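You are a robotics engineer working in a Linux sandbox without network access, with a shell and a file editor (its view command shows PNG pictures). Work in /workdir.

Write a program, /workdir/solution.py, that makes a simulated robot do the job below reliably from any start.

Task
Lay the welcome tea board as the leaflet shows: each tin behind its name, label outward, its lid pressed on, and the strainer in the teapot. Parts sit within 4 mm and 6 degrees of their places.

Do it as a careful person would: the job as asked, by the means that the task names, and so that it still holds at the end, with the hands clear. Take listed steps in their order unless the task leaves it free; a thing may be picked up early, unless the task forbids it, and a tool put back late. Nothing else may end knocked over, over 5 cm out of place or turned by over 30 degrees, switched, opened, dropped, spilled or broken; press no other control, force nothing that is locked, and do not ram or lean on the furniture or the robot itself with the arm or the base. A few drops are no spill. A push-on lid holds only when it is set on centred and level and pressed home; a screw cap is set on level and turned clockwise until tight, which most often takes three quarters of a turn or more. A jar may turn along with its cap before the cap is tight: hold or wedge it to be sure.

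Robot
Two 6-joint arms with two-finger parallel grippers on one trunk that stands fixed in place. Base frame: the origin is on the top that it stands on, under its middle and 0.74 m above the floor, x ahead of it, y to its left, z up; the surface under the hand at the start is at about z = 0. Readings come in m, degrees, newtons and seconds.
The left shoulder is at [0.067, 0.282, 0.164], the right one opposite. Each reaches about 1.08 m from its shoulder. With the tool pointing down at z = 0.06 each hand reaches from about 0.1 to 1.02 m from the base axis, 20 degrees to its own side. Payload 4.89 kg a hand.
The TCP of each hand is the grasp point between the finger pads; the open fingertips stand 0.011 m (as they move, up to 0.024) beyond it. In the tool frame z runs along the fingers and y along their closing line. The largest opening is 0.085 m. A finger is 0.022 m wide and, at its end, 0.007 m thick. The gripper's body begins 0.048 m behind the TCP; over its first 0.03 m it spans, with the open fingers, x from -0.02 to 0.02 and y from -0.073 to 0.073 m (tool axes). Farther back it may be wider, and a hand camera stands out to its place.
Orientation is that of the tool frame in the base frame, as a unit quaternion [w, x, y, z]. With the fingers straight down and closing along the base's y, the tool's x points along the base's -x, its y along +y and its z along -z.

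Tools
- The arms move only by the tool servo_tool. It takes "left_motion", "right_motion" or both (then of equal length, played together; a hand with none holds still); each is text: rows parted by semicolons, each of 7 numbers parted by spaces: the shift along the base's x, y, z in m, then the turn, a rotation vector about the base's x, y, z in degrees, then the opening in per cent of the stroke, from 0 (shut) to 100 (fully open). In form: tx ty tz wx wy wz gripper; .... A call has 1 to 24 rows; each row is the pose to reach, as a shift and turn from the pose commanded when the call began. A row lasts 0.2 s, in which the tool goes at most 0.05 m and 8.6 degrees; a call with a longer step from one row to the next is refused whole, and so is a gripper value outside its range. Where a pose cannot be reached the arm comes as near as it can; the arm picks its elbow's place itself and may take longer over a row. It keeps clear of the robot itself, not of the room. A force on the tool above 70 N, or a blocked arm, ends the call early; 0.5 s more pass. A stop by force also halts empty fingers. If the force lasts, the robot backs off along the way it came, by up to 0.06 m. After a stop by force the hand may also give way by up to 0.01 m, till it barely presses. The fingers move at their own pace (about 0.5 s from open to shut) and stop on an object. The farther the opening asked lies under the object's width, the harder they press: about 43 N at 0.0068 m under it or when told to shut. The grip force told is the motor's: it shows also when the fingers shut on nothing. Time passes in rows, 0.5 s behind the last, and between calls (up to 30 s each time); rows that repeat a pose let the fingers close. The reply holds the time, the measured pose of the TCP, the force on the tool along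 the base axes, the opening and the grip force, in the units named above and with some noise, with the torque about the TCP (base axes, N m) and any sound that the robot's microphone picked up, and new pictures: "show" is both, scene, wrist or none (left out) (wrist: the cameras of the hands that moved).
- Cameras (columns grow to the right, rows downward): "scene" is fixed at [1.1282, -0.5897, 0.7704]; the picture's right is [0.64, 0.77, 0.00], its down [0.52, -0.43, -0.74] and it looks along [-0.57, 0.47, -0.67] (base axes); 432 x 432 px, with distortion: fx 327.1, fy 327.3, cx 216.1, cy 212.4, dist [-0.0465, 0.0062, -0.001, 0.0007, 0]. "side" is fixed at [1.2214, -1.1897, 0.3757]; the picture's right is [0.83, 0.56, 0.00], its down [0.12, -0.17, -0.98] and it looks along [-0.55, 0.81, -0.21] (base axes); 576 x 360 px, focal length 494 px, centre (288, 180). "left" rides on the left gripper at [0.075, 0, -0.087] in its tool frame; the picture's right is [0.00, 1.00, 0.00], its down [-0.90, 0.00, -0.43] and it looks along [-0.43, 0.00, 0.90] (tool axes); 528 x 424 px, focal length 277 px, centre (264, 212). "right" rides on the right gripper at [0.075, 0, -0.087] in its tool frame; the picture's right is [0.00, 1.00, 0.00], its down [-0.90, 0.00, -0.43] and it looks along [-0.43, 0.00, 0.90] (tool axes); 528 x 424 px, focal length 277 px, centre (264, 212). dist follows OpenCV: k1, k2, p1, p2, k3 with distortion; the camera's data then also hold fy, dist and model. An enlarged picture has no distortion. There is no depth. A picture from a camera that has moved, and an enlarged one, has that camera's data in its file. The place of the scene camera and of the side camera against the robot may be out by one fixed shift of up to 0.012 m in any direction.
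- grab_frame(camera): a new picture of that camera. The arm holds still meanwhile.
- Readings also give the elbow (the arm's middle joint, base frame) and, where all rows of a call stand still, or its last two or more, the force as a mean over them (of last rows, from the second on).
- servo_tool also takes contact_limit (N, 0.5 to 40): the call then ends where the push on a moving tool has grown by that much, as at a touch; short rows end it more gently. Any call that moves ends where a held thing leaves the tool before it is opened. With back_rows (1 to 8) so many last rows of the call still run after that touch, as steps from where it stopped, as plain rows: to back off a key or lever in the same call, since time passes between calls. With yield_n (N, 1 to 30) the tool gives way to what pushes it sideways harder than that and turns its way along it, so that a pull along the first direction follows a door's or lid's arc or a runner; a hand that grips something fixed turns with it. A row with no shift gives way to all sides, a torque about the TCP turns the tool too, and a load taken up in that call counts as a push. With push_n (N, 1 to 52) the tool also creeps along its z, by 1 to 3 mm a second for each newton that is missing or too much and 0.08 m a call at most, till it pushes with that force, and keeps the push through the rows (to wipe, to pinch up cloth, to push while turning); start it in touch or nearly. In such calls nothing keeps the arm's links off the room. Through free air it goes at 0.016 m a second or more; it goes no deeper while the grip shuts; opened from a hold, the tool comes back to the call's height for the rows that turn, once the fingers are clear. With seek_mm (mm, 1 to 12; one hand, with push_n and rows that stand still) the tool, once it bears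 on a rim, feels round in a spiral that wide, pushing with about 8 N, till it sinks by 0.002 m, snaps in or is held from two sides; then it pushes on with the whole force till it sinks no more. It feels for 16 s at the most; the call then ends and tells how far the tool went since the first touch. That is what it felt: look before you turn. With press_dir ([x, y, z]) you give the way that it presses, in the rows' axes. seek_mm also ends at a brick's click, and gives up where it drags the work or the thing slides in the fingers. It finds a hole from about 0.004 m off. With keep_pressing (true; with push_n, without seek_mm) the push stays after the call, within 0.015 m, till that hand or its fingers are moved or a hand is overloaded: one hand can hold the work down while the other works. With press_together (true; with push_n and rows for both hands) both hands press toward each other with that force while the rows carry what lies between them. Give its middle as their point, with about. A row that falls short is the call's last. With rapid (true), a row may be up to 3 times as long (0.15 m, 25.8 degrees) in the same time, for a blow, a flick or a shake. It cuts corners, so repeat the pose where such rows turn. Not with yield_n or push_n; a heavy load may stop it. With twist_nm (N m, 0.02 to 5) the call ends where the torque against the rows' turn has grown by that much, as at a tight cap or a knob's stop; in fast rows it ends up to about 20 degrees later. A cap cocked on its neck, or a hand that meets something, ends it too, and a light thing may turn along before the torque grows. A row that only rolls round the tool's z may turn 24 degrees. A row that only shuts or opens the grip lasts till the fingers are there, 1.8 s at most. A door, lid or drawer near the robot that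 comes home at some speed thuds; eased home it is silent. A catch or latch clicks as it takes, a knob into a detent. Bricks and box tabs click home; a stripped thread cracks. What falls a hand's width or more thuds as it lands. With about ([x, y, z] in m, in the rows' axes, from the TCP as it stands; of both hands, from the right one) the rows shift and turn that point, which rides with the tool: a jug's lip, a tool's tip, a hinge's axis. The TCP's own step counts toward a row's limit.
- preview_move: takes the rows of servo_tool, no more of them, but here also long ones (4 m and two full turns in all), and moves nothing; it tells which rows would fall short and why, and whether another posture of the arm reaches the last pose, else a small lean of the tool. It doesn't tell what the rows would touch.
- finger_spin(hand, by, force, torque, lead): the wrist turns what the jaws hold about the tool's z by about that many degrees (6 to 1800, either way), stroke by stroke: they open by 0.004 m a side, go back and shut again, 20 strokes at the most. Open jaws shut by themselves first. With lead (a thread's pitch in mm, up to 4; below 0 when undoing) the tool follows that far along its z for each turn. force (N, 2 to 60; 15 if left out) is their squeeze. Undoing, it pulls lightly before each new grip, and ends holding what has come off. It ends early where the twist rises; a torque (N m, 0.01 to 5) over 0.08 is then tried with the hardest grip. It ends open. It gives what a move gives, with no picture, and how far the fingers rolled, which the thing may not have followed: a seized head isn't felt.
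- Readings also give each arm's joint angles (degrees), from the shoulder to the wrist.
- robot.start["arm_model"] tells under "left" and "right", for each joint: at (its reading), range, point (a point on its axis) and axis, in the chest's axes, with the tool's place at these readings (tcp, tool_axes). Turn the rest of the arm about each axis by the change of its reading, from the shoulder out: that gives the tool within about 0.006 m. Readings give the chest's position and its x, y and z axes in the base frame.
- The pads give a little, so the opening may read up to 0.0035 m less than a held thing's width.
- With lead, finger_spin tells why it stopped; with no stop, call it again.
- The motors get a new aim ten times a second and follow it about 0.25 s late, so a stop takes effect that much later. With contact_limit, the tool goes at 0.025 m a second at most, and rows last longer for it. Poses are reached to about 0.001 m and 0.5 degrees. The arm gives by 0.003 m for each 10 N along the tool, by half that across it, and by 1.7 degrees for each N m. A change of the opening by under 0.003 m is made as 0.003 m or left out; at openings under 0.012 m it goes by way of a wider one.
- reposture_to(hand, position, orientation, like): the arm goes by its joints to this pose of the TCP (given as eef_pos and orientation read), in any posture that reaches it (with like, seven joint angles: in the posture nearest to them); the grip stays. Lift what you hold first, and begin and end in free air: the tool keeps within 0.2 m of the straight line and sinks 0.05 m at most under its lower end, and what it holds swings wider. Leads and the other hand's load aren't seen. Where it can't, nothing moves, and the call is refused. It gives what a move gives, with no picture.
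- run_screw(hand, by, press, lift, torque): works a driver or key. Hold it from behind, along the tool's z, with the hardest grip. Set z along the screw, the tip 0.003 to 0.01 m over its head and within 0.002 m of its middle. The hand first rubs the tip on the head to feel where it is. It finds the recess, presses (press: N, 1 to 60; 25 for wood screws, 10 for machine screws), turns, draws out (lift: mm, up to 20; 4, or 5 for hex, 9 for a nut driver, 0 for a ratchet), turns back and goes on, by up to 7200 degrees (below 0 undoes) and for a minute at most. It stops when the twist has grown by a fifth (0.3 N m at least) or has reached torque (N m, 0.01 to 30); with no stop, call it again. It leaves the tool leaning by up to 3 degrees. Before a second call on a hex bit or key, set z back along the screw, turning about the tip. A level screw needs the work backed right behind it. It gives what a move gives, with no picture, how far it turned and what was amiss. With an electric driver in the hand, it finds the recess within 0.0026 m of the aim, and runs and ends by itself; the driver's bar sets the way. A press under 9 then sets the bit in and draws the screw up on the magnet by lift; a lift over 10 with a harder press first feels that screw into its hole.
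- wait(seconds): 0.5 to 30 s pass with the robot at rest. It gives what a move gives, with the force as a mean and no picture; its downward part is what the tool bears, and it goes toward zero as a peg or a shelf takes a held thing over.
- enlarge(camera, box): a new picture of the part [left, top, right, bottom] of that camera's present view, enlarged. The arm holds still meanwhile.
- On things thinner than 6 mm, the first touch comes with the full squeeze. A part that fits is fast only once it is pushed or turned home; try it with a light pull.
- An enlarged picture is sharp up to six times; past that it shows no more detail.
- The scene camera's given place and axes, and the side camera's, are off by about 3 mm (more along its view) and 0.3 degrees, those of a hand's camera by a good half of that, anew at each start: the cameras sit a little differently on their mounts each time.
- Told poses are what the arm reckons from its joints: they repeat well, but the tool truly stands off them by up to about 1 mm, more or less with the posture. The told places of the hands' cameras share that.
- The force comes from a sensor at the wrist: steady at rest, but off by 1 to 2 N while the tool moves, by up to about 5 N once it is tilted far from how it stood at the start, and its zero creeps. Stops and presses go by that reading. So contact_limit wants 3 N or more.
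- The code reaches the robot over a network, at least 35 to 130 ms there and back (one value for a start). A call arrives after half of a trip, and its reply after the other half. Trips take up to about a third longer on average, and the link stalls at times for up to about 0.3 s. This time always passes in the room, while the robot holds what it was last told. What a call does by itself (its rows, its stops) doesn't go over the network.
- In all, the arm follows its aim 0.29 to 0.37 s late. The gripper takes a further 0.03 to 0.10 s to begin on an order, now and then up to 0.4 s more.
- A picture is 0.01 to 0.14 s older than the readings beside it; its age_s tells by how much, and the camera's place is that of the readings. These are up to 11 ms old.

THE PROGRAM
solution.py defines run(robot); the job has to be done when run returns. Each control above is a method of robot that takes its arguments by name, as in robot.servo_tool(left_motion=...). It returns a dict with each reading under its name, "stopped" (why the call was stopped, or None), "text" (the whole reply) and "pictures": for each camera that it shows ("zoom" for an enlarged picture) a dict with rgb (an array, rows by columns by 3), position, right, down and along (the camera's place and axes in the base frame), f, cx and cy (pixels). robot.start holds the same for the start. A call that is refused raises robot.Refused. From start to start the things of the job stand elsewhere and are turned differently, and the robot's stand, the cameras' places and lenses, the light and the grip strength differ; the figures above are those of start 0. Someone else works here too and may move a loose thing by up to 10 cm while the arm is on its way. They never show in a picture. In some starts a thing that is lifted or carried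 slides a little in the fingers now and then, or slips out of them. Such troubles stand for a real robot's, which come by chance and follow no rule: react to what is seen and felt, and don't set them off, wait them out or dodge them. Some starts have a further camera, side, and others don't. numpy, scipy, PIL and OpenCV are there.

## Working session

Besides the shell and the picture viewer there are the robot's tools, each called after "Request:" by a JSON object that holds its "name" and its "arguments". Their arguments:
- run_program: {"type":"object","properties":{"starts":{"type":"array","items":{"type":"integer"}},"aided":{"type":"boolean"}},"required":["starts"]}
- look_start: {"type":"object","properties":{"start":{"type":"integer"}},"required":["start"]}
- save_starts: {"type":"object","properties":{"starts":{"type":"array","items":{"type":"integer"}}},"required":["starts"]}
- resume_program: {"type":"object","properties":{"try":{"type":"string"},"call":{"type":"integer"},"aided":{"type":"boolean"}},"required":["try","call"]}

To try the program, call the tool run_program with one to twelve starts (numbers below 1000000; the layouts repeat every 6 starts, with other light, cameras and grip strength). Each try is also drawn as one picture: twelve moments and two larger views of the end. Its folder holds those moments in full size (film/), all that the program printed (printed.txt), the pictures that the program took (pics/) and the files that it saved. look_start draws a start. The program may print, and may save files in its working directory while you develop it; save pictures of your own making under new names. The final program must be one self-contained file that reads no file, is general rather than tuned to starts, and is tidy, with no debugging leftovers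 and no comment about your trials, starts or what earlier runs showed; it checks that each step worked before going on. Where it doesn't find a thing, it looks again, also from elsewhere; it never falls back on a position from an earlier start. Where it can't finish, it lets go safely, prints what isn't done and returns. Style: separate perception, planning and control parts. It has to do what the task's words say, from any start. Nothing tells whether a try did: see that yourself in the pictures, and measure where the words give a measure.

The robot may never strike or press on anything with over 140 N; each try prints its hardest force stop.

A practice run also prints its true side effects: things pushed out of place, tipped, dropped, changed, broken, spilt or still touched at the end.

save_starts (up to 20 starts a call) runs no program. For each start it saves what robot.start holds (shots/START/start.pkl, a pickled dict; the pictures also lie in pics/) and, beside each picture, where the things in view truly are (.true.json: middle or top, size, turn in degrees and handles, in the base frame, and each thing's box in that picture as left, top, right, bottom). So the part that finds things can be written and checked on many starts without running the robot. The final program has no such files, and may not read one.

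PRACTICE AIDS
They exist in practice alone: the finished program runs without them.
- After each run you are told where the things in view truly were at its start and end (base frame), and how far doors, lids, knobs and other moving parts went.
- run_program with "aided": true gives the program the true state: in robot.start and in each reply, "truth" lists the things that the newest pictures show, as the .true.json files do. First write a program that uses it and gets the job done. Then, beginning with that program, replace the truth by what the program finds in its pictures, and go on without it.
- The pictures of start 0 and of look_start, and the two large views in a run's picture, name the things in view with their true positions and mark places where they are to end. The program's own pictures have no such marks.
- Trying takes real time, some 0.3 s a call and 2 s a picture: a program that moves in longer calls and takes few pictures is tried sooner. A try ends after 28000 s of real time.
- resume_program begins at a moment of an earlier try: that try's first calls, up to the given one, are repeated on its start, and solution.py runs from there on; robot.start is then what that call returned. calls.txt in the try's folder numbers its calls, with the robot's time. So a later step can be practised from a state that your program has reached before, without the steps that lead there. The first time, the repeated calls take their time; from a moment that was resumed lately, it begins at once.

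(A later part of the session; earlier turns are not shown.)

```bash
                       if lean_of(take) < self.STEEPEST_TAKE and abs(take.R[2, 1]) < 0.45),
                      key=self._lean_cost)

    @staticmethod
    def _lean_cost(tool):
        camera_below = tool.R[2, 0] < -0.01
        return (0.2 * lean_of(tool) + (lean_of(tool) / 45) ** 4 + 0.05 * camera_below
                + 40 * tool.R[2, 1] ** 2 + (tool.yaw / 110) ** 4 + 500 * (abs(tool.yaw) > 172))

    def _cost(self, tool, floor):
        key = tuple(np.round(np.r_[tool.p, 100 * tool.R.ravel()]))
        if key not in self.costs:
            room = hand_room(tool, self.points, self.blocks, floor + 8)
            self.costs[key] = (self._lean_cost(tool) + shortfall(room, 2 * self.grip.slack)
                               + shortfall(hand_room(tool, BODY_POINTS, [TABLE]) - TRAY_FLOOR, 15)
                               + 3 * shortfall(self._links_room(tool), 25))
        return self.costs[key]

    def _links_room(self, tool):
        return arm_room(self.side, tool, self.scene.fixed() + [TABLE])

    def _way_cost(self, take, give):
        """The cost of the tightest place on the way from a level hand to take, give and back."""
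        take, give = (tool.at_height(max(tool.p[2] + 50, 190)) for tool in (take, give))
        level = Pose((480, SIDES[self.side] * 150, 250), attitude(0))
        way = poses_along([level, take, give, level], 60, 15)
        return shortfall(min(min(self._links_room(tool), hand_room(tool, BODY_POINTS, WALLS))
                             for tool in way), 15)


def plan_transfer(scene, part):
    """Move a part to its place or, failing that, stand it somewhere with more room."""
    planners = [TransferPlanner(scene, part, side) for side in sides_for(part.middle, part.goal.p[1])]
    for plan in (TransferPlanner.to_its_place, TransferPlanner.to_a_free_spot):
        for planner in planners:
            transfer = plan(planner)
            if transfer:
                return transfer
    raise Trouble(f'there is no room to move the {part.name}')


def viewing_pose(side, eye, target, yaw, fixed):
    """The tool's pose that shows target above the fingers, from eye or as near to it as fits."""
    def from_place(place):
        ahead = turn(z=yaw)[:, 0] @ (place - target)
        R = attitude(yaw, 9 + math.degrees(math.atan2(ahead, place[2] - target[2])))
        return Pose(place - R @ CAMERA_IN_TOOL.p, R)

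    def room(pose):
        return min(arm_room(side, pose, fixed), hand_room(pose, hand_points(FULL_GAP), fixed))

    roomy = np.array([420, SIDES[side] * 200, eye[2]])
    shares = np.linspace(0, 1, 11)
    poses = [from_place(eye + share * (roomy - eye)) for share in shares]
    return poses[np.argmin([shortfall(room(pose), 30) for pose in poses] + 12 * shares)]


def resting_pose(side, fixed):
    """A pose high on the arm's own side, as far out as its links have room."""
    poses = [Pose((x, SIDES[side] * y, 330), attitude(0))
             for x in (450, 500, 550) for y in range(160, 341, 30)]
    return min(poses,
               key=lambda pose: shortfall(arm_room(side, pose, fixed), 40) - abs(pose.p[1]) / 60)


def plan_leaflet_push(side, start, leaflet, distance, blocks):
    """Waypoints for shut fingers to push the leaflet by its edge on this side toward the other."""
    outward = SIDES[side] * leaflet.R[:, 1]
    edge = (leaflet @ CARD)((0, SIDES[side] * CARD_HALF_WIDTH, 0.47 * CARD_HEIGHT))
    points = hand_points(0.0)
    behind_tips = points[points[:, 2] < -15]

    def room(pose, shift):
        around = blocks + LEAFLET.blocks_at(leaflet.shifted(-shift * outward))
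        return min(arm_room(side, pose, around), hand_room(pose, behind_tips, around))

    def plan(lean, inward, yaw):
        R = leaflet.R @ turn(x=SIDES[side] * inward) @ turn(y=lean) @ attitude(yaw)
        thickness = 14 if yaw == 0 else 11
        touching = Pose(edge - R[:, 2] * (fingertip(0) - 16) + thickness * outward, R)
        beside, pushed = touching.shifted(18 * outward), touching.shifted(-distance * outward)
        free = pushed.shifted(15 * outward)
        way_in = [start, beside.shifted(-110 * R[:, 2]), beside]
        way_out = [free, free.shifted(-110 * R[:, 2])]
        rooms = [room(pose, 0) for pose in poses_along(way_in, 60, 20)]
        rooms += [room(between(touching, pushed, share), share * distance) for share in (0, 0.5, 1)]
        rooms += [room(pose, distance) for pose in way_out]
        return min(*rooms, 15) - 0.1 * inward - 0.01 * abs(yaw), way_in[1:], pushed, way_out

    merit, *path = max((plan(*choice) for choice in itertools.product(
        (25, 35, 45, 55), (0, 10, 20, 30), (-90, 0, 90))), key=lambda result: result[0])
    if merit < -5:
        raise Trouble('there is no room to push the leaflet')
    return path
E
```

```text
(no output)
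```

```bash
cd /workdir/my; wc -l src/* src_v1/* dbg.py mock.py; cat src/a_geometry.py src/b_catalogue.py
```

```text
   170 src/a_geometry.py
   440 src/b_catalogue.py
   549 src/c_perception.py
   316 src/d_planning.py
   134 src/e_control.py
   330 src/f_job.py
   160 src_v1/a_geometry.py
   365 src_v1/b_catalogue.py
   428 src_v1/c_perception.py
   196 src_v1/d_planning.py
   134 src_v1/e_control.py
   330 src_v1/f_job.py
    61 dbg.py
    30 mock.py
  3643 total
"""Lay the welcome tea board with two arms, guided by the cameras on the hands.

Lengths are in millimetres and angles in degrees, in the robot's base frame unless said
otherwise. The file has these parts: geometry, catalogue, perception, planning, control,
looking around, and the job itself.
"""
import collections
import functools
import itertools
import math
from dataclasses import dataclass

import cv2
import numpy as np
from scipy.ndimage import maximum_filter
from scipy.spatial.transform import Rotation


# ======================================================================================
# Geometry
# ======================================================================================

def turn(x=0.0, y=0.0, z=0.0):
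    """The matrix of a rotation vector."""
    return Rotation.from_rotvec([x, y, z], degrees=True).as_matrix()


def turn_vector(matrix):
    return Rotation.from_matrix(matrix).as_rotvec(degrees=True)


def unit(vectors):
    return vectors / (np.linalg.norm(vectors, axis=-1, keepdims=True) + 1e-12)


def wrap(angle, period=360.0):
    return (angle + period / 2) % period - period / 2


class Pose:
    """A position p and an orientation R. Calling it maps points out of its frame."""

    def __init__(self, p=(0, 0, 0), R=None):
        self.p = np.array(p, float)
        self.R = np.eye(3) if R is None else R

    @classmethod
    def upright(cls, x, y, z, yaw=0.0):
        return cls((x, y, z), turn(z=yaw))

    def __call__(self, points):
        return np.asarray(points, float) @ self.R.T + self.p

    def __matmul__(self, other):
        return Pose(self(other.p), self.R @ other.R)

    def inverse(self):
        return Pose(-self.p @ self.R, self.R.T)

    def local(self, points):
        return (np.asarray(points, float) - self.p) @ self.R

    def shifted(self, offset):
        return Pose(self.p + offset, self.R)

    def raised(self, height):
        return self.shifted((0, 0, height))

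    def at_height(self, z):
        return self.raised(z - self.p[2])

    def nudged(self, frame, delta):
        """This pose after a shift (delta[:3]) and a turn (delta[3:]) given in another frame."""
        return frame @ Pose(delta[:3], turn(*delta[3:])) @ frame.inverse() @ self

    def spun(self, angle):
        """This pose turned about its own z."""
        return Pose(self.p, self.R @ turn(z=angle))

    def offset_to(self, other):
        """The distance and the angle between two poses."""
        return np.linalg.norm(other.p - self.p), np.linalg.norm(turn_vector(other.R @ self.R.T))

    @property
    def yaw(self):
        return math.degrees(math.atan2(-self.R[0, 1], self.R[1, 1]))

    @property
    def tilt(self):
        return math.degrees(math.acos(np.clip(self.R[2, 2], -1, 1)))


@dataclass
class Block:
    """A box whose edges along z are rounded; with full rounding it is a cylinder."""
    pose: Pose
    half: np.ndarray
    corner: float = 0.0

    def distance(self, points):
        q = np.abs(self.pose.local(points)) - self.half
        x, y, z = q[..., 0] + self.corner, q[..., 1] + self.corner, q[..., 2]
        side = np.hypot(np.maximum(x, 0), np.maximum(y, 0)) + np.minimum(np.maximum(x, y), 0)
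        side -= self.corner
        return np.hypot(np.maximum(side, 0), np.maximum(z, 0)) + np.minimum(np.maximum(side, z), 0)

    def carried_by(self, pose):
        return Block(pose @ self.pose, self.half, self.corner)

    def skin(self, spacing):
        """Points spread over the surface."""
        ticks = [np.linspace(-h, h, math.ceil(2 * h / spacing) + 1) for h in self.half]
        points = np.stack(np.meshgrid(*ticks), -1).reshape(-1, 3)
        points = points[np.isclose(np.abs(points), self.half).any(1)]
        core = np.clip(points[:, :2], self.corner - self.half[:2], self.half[:2] - self.corner)
        rim = points[:, :2] - core
        points[:, :2] = core + unit(rim) * np.abs(rim).max(1, keepdims=True)
        return self.pose(points)


def box(xs, ys, zs, corner=0.0):
    limits = np.array([xs, ys, zs], float)
    return Block(Pose(limits.mean(1)), np.ptp(limits, axis=1) / 2, corner)


def cylinder(radius, bottom, top):
    return box((-radius, radius), (-radius, radius), (bottom, top), radius)


def distance_to(blocks, points):
    """The distance from each point to the nearest block; negative inside one."""
    nearest = np.full(np.shape(points)[:-1], np.inf)
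    for block in blocks:
        nearest = np.minimum(nearest, block.distance(points))
    return nearest


def circle(radius, z, count=40, x=0.0, y=0.0):
    """Points on a level circle, and the tangents there."""
    angles = (np.arange(count) + 0.5) * 2 * np.pi / count
    cos, sin = np.cos(angles), np.sin(angles)
    return np.c_[x + radius * cos, y + radius * sin, np.full(count, z)], np.c_[-sin, cos, 0 * cos]


def line(a, b, count):
    """Points on a straight line, and the tangents there."""
    a, b = np.array(a, float), np.array(b, float)
    along = (np.arange(count)[:, None] + 0.5) / count
    return a + (b - a) * along, np.tile(unit(b - a), (count, 1))


def rectangle(x, y, z, half_x, half_y, spacing, corner=0.0):
    """Points on the straight sides of a level rectangle, and the tangents there."""
    dx, dy = half_x - corner, half_y - corner
    sides = []
    for s in (-1, 1):
        sides.append(line((x + s * half_x, y - dy, z), (x + s * half_x, y + dy, z),
                          math.ceil(2 * dy / spacing)))
        sides.append(line((x - dx, y + s * half_y, z), (x + dx, y + s * half_y, z),
                          math.ceil(2 * dx / spacing)))
    return joined(sides)


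def square_around(centre, half_x, half_y, heights=(0,)):
    return centre + np.array([(i * half_x, j * half_y, z)
                              for i in (-1, 1) for j in (-1, 1) for z in heights])


def joined(curves):
    return tuple(np.vstack([np.zeros((0, 3))] + [curve[i] for curve in curves]) for i in (0, 1))


# ======================================================================================
# Catalogue: the robot's measures, the shapes of the things and the leaflet's steps
# ======================================================================================

SIDES = {'left': 1, 'right': -1}
FULL_GAP = 85.0
POINTING_DOWN = np.diag([-1.0, 1.0, -1.0])
CAMERA_IN_TOOL = Pose((75, 0, -87), turn(y=-25.55) @ turn(z=90))
CAMERA_FOCAL, CAMERA_SIZE = 277.1, np.array([528, 424])


def attitude(yaw, pitch=0.0):
    """Fingers down and closing level; pitch leans the hand away from its camera."""
    return turn(z=yaw) @ turn(y=pitch) @ POINTING_DOWN


def fingertip(gap):
    """How far the fingertips stand beyond the TCP; the fingers swing on 57 mm links."""
    return 11 + 53 * (math.sqrt(1 - ((gap / 2 - 5.1) / 57) ** 2) - 0.755)


def finger_blocks(gap):
    """The pad, its backing and the two links of each finger, in the tool frame."""
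    def link(start, end, half_width, half_thickness):
        dy, dz = np.subtract(end, start)
        middle = Pose((0, *np.add(start, end) / 2), turn(x=math.degrees(math.atan2(-dy, dz))))
        return Block(middle, np.array([half_width, half_thickness, math.hypot(dy, dz) / 2 + 4]))

    tip, inner = fingertip(gap), gap / 2
    blocks = []
    for s in (-1, 1):
        blocks += [box((-11, 11), (s * inner, s * (inner + 7)), (tip - 38, tip)),
                   box((-8, 8), (s * inner, s * (inner + 14)), (tip - 46, tip - 6)),
                   link((s * (inner + 12), tip - 46), (s * (46 + gap / 5), -62), 14, 10),
                   link((s * (inner + 8), tip - 44), (s * 13, -77), 20, 6)]
    return blocks


HAND_BODY = [box((-20, 20), (-73, 73), (-78, -48)), cylinder(44, -150, -78),
             box((40, 100), (-25, 25), (-120, -78))]


class Shape:
    """A rigid thing: a turned profile of (radius, height), straight edges, rounded rods.

    sharp lists the profile's corners that show as rings from any side. bulk is the room that
    the thing takes up, and patch holds points at which its paint shows. The outline repeats
    after a turn by period; that is 0 for a round thing.
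    """

    def __init__(self, bulk, profile=(), sharp=(), edges=(), rods=(), solid=(), patch=None,
                 paint=None, period=0):
        self.bulk, self.patch, self.paint, self.period = bulk, patch, paint, period
        self.profile, self.sharp = np.array(profile, float).reshape(-1, 2), sharp
        self.edges, self.rods, self.solid = joined(edges), rods, solid
        self.height = max(block.pose.p[2] + block.half[2] for block in bulk)
        self.middle = np.array([0, 0, self.height / 2])
        self.section = np.zeros((640, 240), np.uint8)
        if len(profile):
            closed = np.vstack([self.profile, (-1, profile[-1][1]), (-1, profile[0][1])])
            cv2.fillPoly(self.section, [np.round(closed * 4 + (0, 8)).astype(np.int32)], 1)
            self.section = cv2.erode(self.section, np.ones((3, 3)))

    def skin(self):
        return np.vstack([block.skin(10) for block in self.bulk])

    def blocks_at(self, pose):
        return [block.carried_by(pose) for block in self.bulk]

    def resting(self, R, spot):
        """The pose in which the thing, turned by R, rests with its middle over a spot."""
        pose = Pose(spot - R @ self.middle, R)
        return pose.raised(spot[2] - pose(self.skin)[:, 2].min())

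    def tumbles(self):
        """A grid of the orientations, other than upright, in which the thing may come to rest."""
        step = min(15, 800 / self.height)
        rolls = range(0, self.period, 30) if self.period and len(self.profile) else [0]
        for tilt in range(15, 181, 15):
            count = max(1, round(360 * math.sin(math.radians(tilt)) / step))
            for azimuth, roll in itertools.product(np.arange(count) * 360 / count, rolls):
                yield turn(z=azimuth) @ turn(y=tilt) @ turn(z=roll)

    def contains(self, points):
        rows = np.clip(points[..., 2] * 4 + 8.5, 0, 639).astype(int)
        columns = np.clip(np.hypot(points[..., 0], points[..., 1]) * 4 + 0.5, 0, 239).astype(int)
        return (self.section[rows, columns] > 0) | (distance_to(self.solid, points) < -0.2)

    def in_sight(self, points, eye):
        depths = np.r_[0.8, 1.5, 2.5, 4:20:2, 20:130:6]
        rays = points[:, None] + unit(eye - points)[:, None] * depths[:, None]
        return ~self.contains(rays).any(1)

    def outline(self, eye):
        """The edge points that an eye sees, and their tangents, in the thing's own frame."""
        curves = [self.edges] + self._rings(eye) + self._flanks(eye)
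        for a, b, radius in self.rods:
            points, tangents = line(a, b, math.ceil(math.dist(a, b) / 4))
            across = unit(np.cross(tangents, eye - points)) * radius
            for edge in (points + across, points - across):
                free = ~self.contains(edge - 3 * unit(eye - edge))
                curves.append((edge[free], tangents[free]))
        points, tangents = joined(curves)
        seen = self.in_sight(points, eye)
        return points[seen], tangents[seen]

    def _rings(self, eye):
        rings = []
        for i, (radius, z) in enumerate(self.profile):
            points, tangents = circle(radius, z, 16 + round(radius))
            if i in self.sharp:
                rings.append((points, tangents))
            elif 0 < i < len(self.profile) - 1:
                sight = eye - points
                outward = (sight[:, :2] * points[:, :2]).sum(1) / radius
                below, above = (dz * outward - dr * sight[:, 2]
                                for dr, dz in np.diff(self.profile[i - 1:i + 2], axis=0))
                rings.append((points[below * above < 0], tangents[below * above < 0]))
        return rings

    def _flanks(self, eye):
        flanks = []
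        for (r0, z0), (r1, z1) in zip(self.profile, self.profile[1:]):
            if z1 - z0 < 3:
                continue
            slope = (r1 - r0) / (z1 - z0)
            cos = (r0 + slope * (eye[2] - z0)) / (math.hypot(eye[0], eye[1]) + 1e-9)
            if abs(cos) >= 1:
                continue
            for s in (-1, 1):
                angle = math.atan2(eye[1], eye[0]) + s * math.acos(cos)
                x, y = math.cos(angle), math.sin(angle)
                flanks.append(line((r0 * x, r0 * y, z0), (r1 * x, r1 * y, z1),
                                   math.ceil((z1 - z0) / 4)))
        return flanks


def chain(points, radius):
    return [(a, b, radius) for a, b in zip(points, points[1:])]


def box_edges(half_x, half_y, bottom, top, spacing):
    uprights = [line((x, y, bottom), (x, y, top), math.ceil((top - bottom) / spacing))
                for x in (-half_x, half_x) for y in (-half_y, half_y)]
    return uprights + [rectangle(0, 0, z, half_x, half_y, spacing) for z in (bottom, top)]


def tin_shape(paint):
    half, shoulder, rounding = 24.0, 60.0, 3.6
    core, low, high = half - rounding, rounding, shoulder - rounding
    flat = half - 0.4 * rounding
    corners = [(core, core), (core, -core), (-core, -core), (-core, core), (core, core)]
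    rods = [((x, y, low), (x, y, high), rounding) for x, y in corners[:4]]
    for z in (low, high):
        rods += chain([(x, y, z) for x, y in corners], rounding)
    return Shape(
        bulk=[box((-half, half), (-half, half), (0, shoulder), rounding),
              cylinder(17, shoulder, 69)],
        profile=[(16.5, shoulder), (16.5, 67.5), (15, 69)], sharp=(1, 2), rods=rods,
        solid=[box((-half, half), (-half, half), (low, high), rounding),
               box((-flat, flat), (-flat, flat), (0.5, shoulder - 0.5), rounding)],
        patch=rectangle(0, 0, shoulder - 3, 20, 20, 8)[0], paint=paint, period=90)


def spoon_shape():
    ring, tangents = circle(1, 0, 24)
    upright = np.array([(0, 11.5, 0), (0, 0, 18), (0, 0, 0)])
    edges = [(ring @ upright + (0, 0, 94), unit(tangents @ upright))]
    edges += [line((x, y, 3), (x, y, 72), 16) for x in (-1.2, 1.2) for y in (-4.4, 4.4)]
    edges += [line((-1, y, 0), (1, y, 0), 8) for y in (-2.8, 2.8)]
    return Shape(
        bulk=[box((-2, 2), (-5, 5), (0, 74)), box((-4, 4), (-12, 12), (74, 112))], edges=edges,
        solid=[box((-1.2, 1.2), (-4.4, 4.4), (3, 74)), box((-1.2, 1.2), (-2.8, 2.8), (0, 3))],
        period=180)


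def knob_lid_shape(radius, plug, paint):
    return Shape(
        bulk=[cylinder(radius, 0, 10), cylinder(9, 10, 31)],
        profile=[(plug - 2, 0), (plug, 2), (plug, 7), (radius, 7), (radius, 9), (4.8, 13.3),
                 (4.8, 17.5), (8.8, 18.5), (8.8, 28.3), (6, 31)], sharp=(4, 8, 9),
        patch=circle(radius - 6, 10, 20)[0], paint=paint)


BOTTLE = Shape(
    bulk=[cylinder(25, 0, 105), cylinder(17, 105, 140)],
    profile=[(22, 0), (25, 3), (25.2, 29), (25.2, 33), (25.2, 66), (25.2, 70), (24.8, 88),
             (21, 100), (10, 120), (13.7, 122), (13.7, 139), (13.2, 140)], sharp=(2, 3, 4, 5, 11),
    patch=circle(8, 134, 12)[0], paint='blue')
TINS = {paint: tin_shape(paint) for paint in ('green', 'red', 'blue')}
TIN_LID = Shape(
    bulk=[cylinder(20, 0, 14)], profile=[(20, 0), (20, 12.4), (18.5, 14)], sharp=(0, 1, 2),
    patch=circle(11, 11, 16)[0], paint='gold')
TEAPOT = Shape(
    bulk=[cylinder(47, 0, 62), cylinder(39, 62, 70), cylinder(28, 70, 82),
          box((-5, 5), (-81, -40), (24, 66)), box((-6, 6), (40, 77), (32, 75))],
    profile=[(32, 0), (33.7, 2), (33.7, 14), (43, 26), (47, 32.5), (46.5, 51), (42.5, 60.5),
             (27, 74.5), (27, 82), (23.7, 81.8), (23.7, 74), (42, 48), (30, 4)], sharp=(7, 8, 9),
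    rods=chain([(0, -44, 58), (0, -65, 61), (0, -73, 57), (0, -76, 48), (0, -76, 38), (0, -72, 31),
                (0, -64, 29.5), (0, -46, 29.5)], 4.6)
    + chain([(0, 47, 39), (0, 63, 48), (0, 71.5, 72.5)], 5.4),
    patch=circle(36, 67, 24)[0], paint='teal', period=360)
STRAINER = Shape(
    bulk=[cylinder(23, 0, 41), cylinder(29, 41, 51)],
    profile=[(18.5, 0), (22.8, 4.5), (22.8, 41), (29, 41), (29, 51), (21, 51), (20, 50), (20, 4)],
    sharp=(3, 4, 5, 6), patch=circle(25, 48, 20)[0], paint='pale')
JAR = Shape(
    bulk=[cylinder(25, 0, 46)],
    profile=[(23.5, 0), (25, 1.5), (25, 46), (22, 45.6), (22, 4)], sharp=(2, 3),
    patch=circle(23.5, 42, 20)[0], paint='gold')
CUP = Shape(
    bulk=[cylinder(27.5, 0, 52)],
    profile=[(19.5, 0), (21, 1.5), (21, 12.5), (27.5, 25), (27.5, 51.7), (24.6, 51.7), (24.6, 26),
             (18, 14), (18, 4)], sharp=(4, 5), patch=circle(26, 48, 20)[0], paint='pale')
JAR_LID = knob_lid_shape(25, 21, 'gold')
TEAPOT_LID = knob_lid_shape(28, 19, 'teal')
SPOON = spoon_shape()
SPOON_HOLDER = Shape(
    bulk=[box((-12, 12), (-50, 50), (0, 31.5))], solid=[box((-12, 12), (-50, 50), (0, 31.5))],
    edges=box_edges(12, 50, 0, 31.5, 5) + [rectangle(0, y, 31.5, 3.4, 6.7, 3) for y in (-32, 32)],
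    patch=rectangle(0, 0, 31.5, 8, 20, 6)[0], paint='wood', period=180)
HOLDER_SLOTS = [Pose((0, y, 2)) for y in (-32, 32)]
TIN_LABEL = np.array([(24, y, z) for y in range(-16, 17, 4) for z in range(18, 43, 4)], float)

TABLE_TOP, TRAY_FLOOR, TRAY_RIM = 0.0, 6.0, 13.0
TRAY_AREA = box((-156, 156), (-116, 116), (-500, 500), 12)
TRAY = Shape(
    bulk=[box((s * 149, s * 156), (-116, 116), (0, TRAY_RIM)) for s in (-1, 1)]
    + [box((-156, 156), (s * 109, s * 116), (0, TRAY_RIM)) for s in (-1, 1)],
    edges=[rectangle(0, 0, 12, 156, 116, 8, 14)], period=180)

# The board's frame: x toward the guest, y along the board, the origin under its middle.
BOARD_TOP, RECESS_FLOOR, CHAMFER = 22.0, 10.0, 1.5
BOTTLE_PLACES = [(-80, -75), (-80, -155)]
TIN_PLACES = [(-80, 20), (-80, 90), (-80, 160)]
TEAPOT_PLACE, JAR_PLACE = (60, -110), (78, 160)
CUP_PLACES = [(78, 25), (78, 92)]
SPOON_PLACES = [(12, 125), (12, 55)]
NAME_PLATE_X, REST_TOP, SLOT_FLOOR = -42, 54.0, 24.0


class BoardShape(Shape):
    """The board with its recesses, name plates and spoon rest."""

    def __init__(self):
        rounds = [(*place, 25.8) for place in BOTTLE_PLACES + [JAR_PLACE]]
        rounds += [(*place, 21.9) for place in CUP_PLACES] + [(*TEAPOT_PLACE, 34.6)]
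        levels = [(BOARD_TOP, CHAMFER), (BOARD_TOP - CHAMFER, 0), (RECESS_FLOOR, 0)]
        edges = [rectangle(0, 0, BOARD_TOP, 125, 200, 10, 5)]
        self.hollows = []
        for z, wider in levels:
            edges += [circle(r + wider, z, 24, x, y) for x, y, r in rounds]
            edges += [rectangle(x, y, z, 24.7 + wider, 24.7 + wider, 9, 4) for x, y in TIN_PLACES]
        for x, y, r, corner in ([(x, y, r, r) for x, y, r in rounds]
                                + [(x, y, 24.7, 0) for x, y in TIN_PLACES]):
            self.hollows.append(box((x - r, x + r), (y - r, y + r), (0, 50), corner))
        edges += [rectangle(NAME_PLATE_X, y, BOARD_TOP + 0.2, 6.9, 25.9, 7, 1)
                  for _, y in TIN_PLACES]
        edges += [rectangle(12, 90, REST_TOP, 12, 50, 6, 1)]
        edges += [rectangle(x, y, REST_TOP, 3.6, 6.7, 4, 1) for x, y in SPOON_PLACES]
        rest = box((0, 24), (40, 140), (BOARD_TOP, REST_TOP))
        super().__init__(bulk=[box((-125, 125), (-200, 200), (0, BOARD_TOP)), rest], edges=edges,
                         solid=[rest], patch=rectangle(0, 0, BOARD_TOP, 117, 192, 30)[0],
                         paint='wood', period=360)

    def contains(self, points):
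        inside = super().contains(points)
        low = points[..., 2] < BOARD_TOP - 0.2
        flare = np.clip(points[low][:, 2] - BOARD_TOP + CHAMFER, 0, None)
        inside[low] = distance_to(self.hollows, points[low]) > flare + 0.1
        return inside


BOARD = BoardShape()

# The leaflet stands loose behind the board and leans on a prop; its origin is under its low edge.
CARD = Pose((0, 0, 2), turn(y=-30))
CARD_HALF_WIDTH, CARD_HEIGHT = 212.5, 302.0
CARD_CORNERS = CARD([(0, -CARD_HALF_WIDTH, 0), (0, CARD_HALF_WIDTH, 0),
                     (0, CARD_HALF_WIDTH, CARD_HEIGHT), (0, -CARD_HALF_WIDTH, CARD_HEIGHT)])
LEAFLET = Shape(
    bulk=[box((-3, 0), (-CARD_HALF_WIDTH, CARD_HALF_WIDTH), (0, CARD_HEIGHT)).carried_by(CARD),
          box((-2, 2), (-130, 130), (0, 227)).carried_by(Pose((-187, 0, 0), turn(y=15))),
          box((-188, 0), (-CARD_HALF_WIDTH, CARD_HALF_WIDTH), (0, 6))],
    edges=[line(CARD_CORNERS[i - 1], CARD_CORNERS[i], 30) for i in range(4)], period=360)

# The furniture of the work place.
TABLE = box((-500, 715), (-1000, 538), (-100, TABLE_TOP))
SIDE_WALL = box((-500, 1500), (538, 900), (-100, 1500))
PILLAR = box((-500, 224), (-1000, -610), (-100, 1500))
RACKS = box((310, 600), (-1000, -660), (TABLE_TOP, 130))
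WALLS = [SIDE_WALL, PILLAR]


@dataclass(frozen=True, eq=False)
class Grip:
    """A way to hold a shape.

    width is the gap of the pads on it, tips the fingertips' height above its base and slack the
    room on each side of the open fingers. yaws lists the hand's yaws against the shape. Pads on
    flat faces square the shape up.
    """
    shape: Shape
    width: float
    tips: float
    slack: float
    yaws: tuple = tuple(range(0, 360, 15))
    flat: bool = False

    @property
    def opening(self):
        return self.width + 2 * self.slack

    @property
    def overlap(self):
        """How far the shape may slide down before it leaves the fingers."""
        return self.shape.height - self.tips

    @property
    def loose_yaw(self):
        """Whether the shape's yaw in the fingers matters and has to be seen."""
        return self.shape.period > 0 and not self.flat


TIN_NAMES = {'green': 'sencha tin', 'red': 'breakfast tin', 'blue': 'jasmine tin'}
GRIPS = {
    'bottle': Grip(BOTTLE, 27.4, 118, 10),
    **{TIN_NAMES[paint]: Grip(shape, 48, 30, 6, (0, 90, 180, 270), flat=True)
       for paint, shape in TINS.items()},
    'tin lid': Grip(TIN_LID, 40, 5, 4),
    'teapot': Grip(TEAPOT, 54, 74.5, 7, (90, 270)),
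    'strainer': Grip(STRAINER, 58, 38, 7),
    'cup': Grip(CUP, 55, 35, 6),
    'sugar jar': Grip(JAR, 50, 26, 6),
    'jar lid': Grip(JAR_LID, 17.6, 15.5, 8),
    'teapot lid': Grip(TEAPOT_LID, 17.6, 15.5, 8),
    'spoon': Grip(SPOON, 4.5, 62, 9, (90, 270), flat=True)}
SPOON_BY_ITS_EDGES = Grip(SPOON, 8.8, 42, 6, (0, 180), flat=True)


@dataclass(eq=False)
class Thing:
    """Something on the table. seat is its pose on the thing that carries it, None if unknown."""
    name: str
    shape: Shape
    seat: Pose = None
    carrier: 'Thing' = None
    last_seen: np.ndarray = None

    @property
    def pose(self):
        return self.carrier.pose @ self.seat if self.carrier else self.seat

    @property
    def middle(self):
        return self.pose(self.shape.middle)

    def seen_at(self, pose):
        self.seat = self.carrier.pose.inverse() @ pose if self.carrier else pose

    def put(self, pose, carrier=None):
        self.carrier = carrier
        self.seen_at(pose)

    def blocks(self):
        return self.shape.blocks_at(self.pose) if self.seat else []

    def corners(self, margin):
        """Points that enclose the thing with a margin."""
        return np.vstack([Block(block.pose, block.half + margin).skin(1000)
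                          for block in self.blocks()])


@dataclass(eq=False)
class Part(Thing):
    """A part to be laid at place on support. It sinks in by entry, and may have to snap on."""
    support: Thing = None
    place: Pose = None
    entry: float = 0.0
    snaps: bool = False
    snapped: bool = False
    label_seen: bool = False

    @property
    def goal(self):
        return self.support.pose @ self.place

    @property
    def fallen(self):
        return self.pose.tilt > 40

    @property
    def grip(self):
        return SPOON_BY_ITS_EDGES if self.shape is SPOON and self.fallen else GRIPS[self.name]

    @property
    def facing_known(self):
        return self.label_seen or self.shape not in TINS.values()

    @property
    def spins(self):
        """The turns about its axis that leave the part as good in its place."""
        return (0, 180) if self.shape is SPOON else (0,) if self.shape.period else range(0, 360, 15)

    @property
    def in_place(self):
        if not (self.seat and self.support.seat and self.facing_known):
            return False
        off = self.goal.inverse() @ self.pose
        yaw = min(abs(wrap(off.yaw - spin)) for spin in self.spins) if self.shape.period else 0
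        return np.linalg.norm(off.p) < 4 and max(off.tilt, yaw) < 6

    @property
    def laid(self):
        return self.in_place and (self.snapped or not self.snaps)


def leaflet_steps(board, plate_paints):
    """The parts in the leaflet's order; plate_paints tells which name stands before each tin."""
    def part(name, support, place, entry, snaps=False):
        return Part(name, GRIPS[name].shape, support=support, place=Pose(place), entry=entry,
                    snaps=snaps)

    def in_recess(name, place):
        return part(name, board, (*place, RECESS_FLOOR), BOARD_TOP - RECESS_FLOOR)

    bottles = [in_recess('bottle', place) for place in BOTTLE_PLACES]
    tins = [in_recess(TIN_NAMES[paint], place) for paint, place in zip(plate_paints, TIN_PLACES)]
    tin_lids = [part('tin lid', tin, (0, 0, 60), 9, snaps=True) for tin in tins]
    teapot = in_recess('teapot', TEAPOT_PLACE)
    strainer = part('strainer', teapot, (0, 0, 39.5), 42.5)
    jar = in_recess('sugar jar', JAR_PLACE)
    cups = [in_recess('cup', place) for place in CUP_PLACES]
    lids = [part('jar lid', jar, (0, 0, 39), 7), part('teapot lid', strainer, (0, 0, 44), 7)]
    spoons = [part('spoon', board, (*place, SLOT_FLOOR), REST_TOP - SLOT_FLOOR)
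              for place in SPOON_PLACES]
    return bottles + tins + tin_lids + [teapot, strainer] + cups + [jar] + lids + spoons
```

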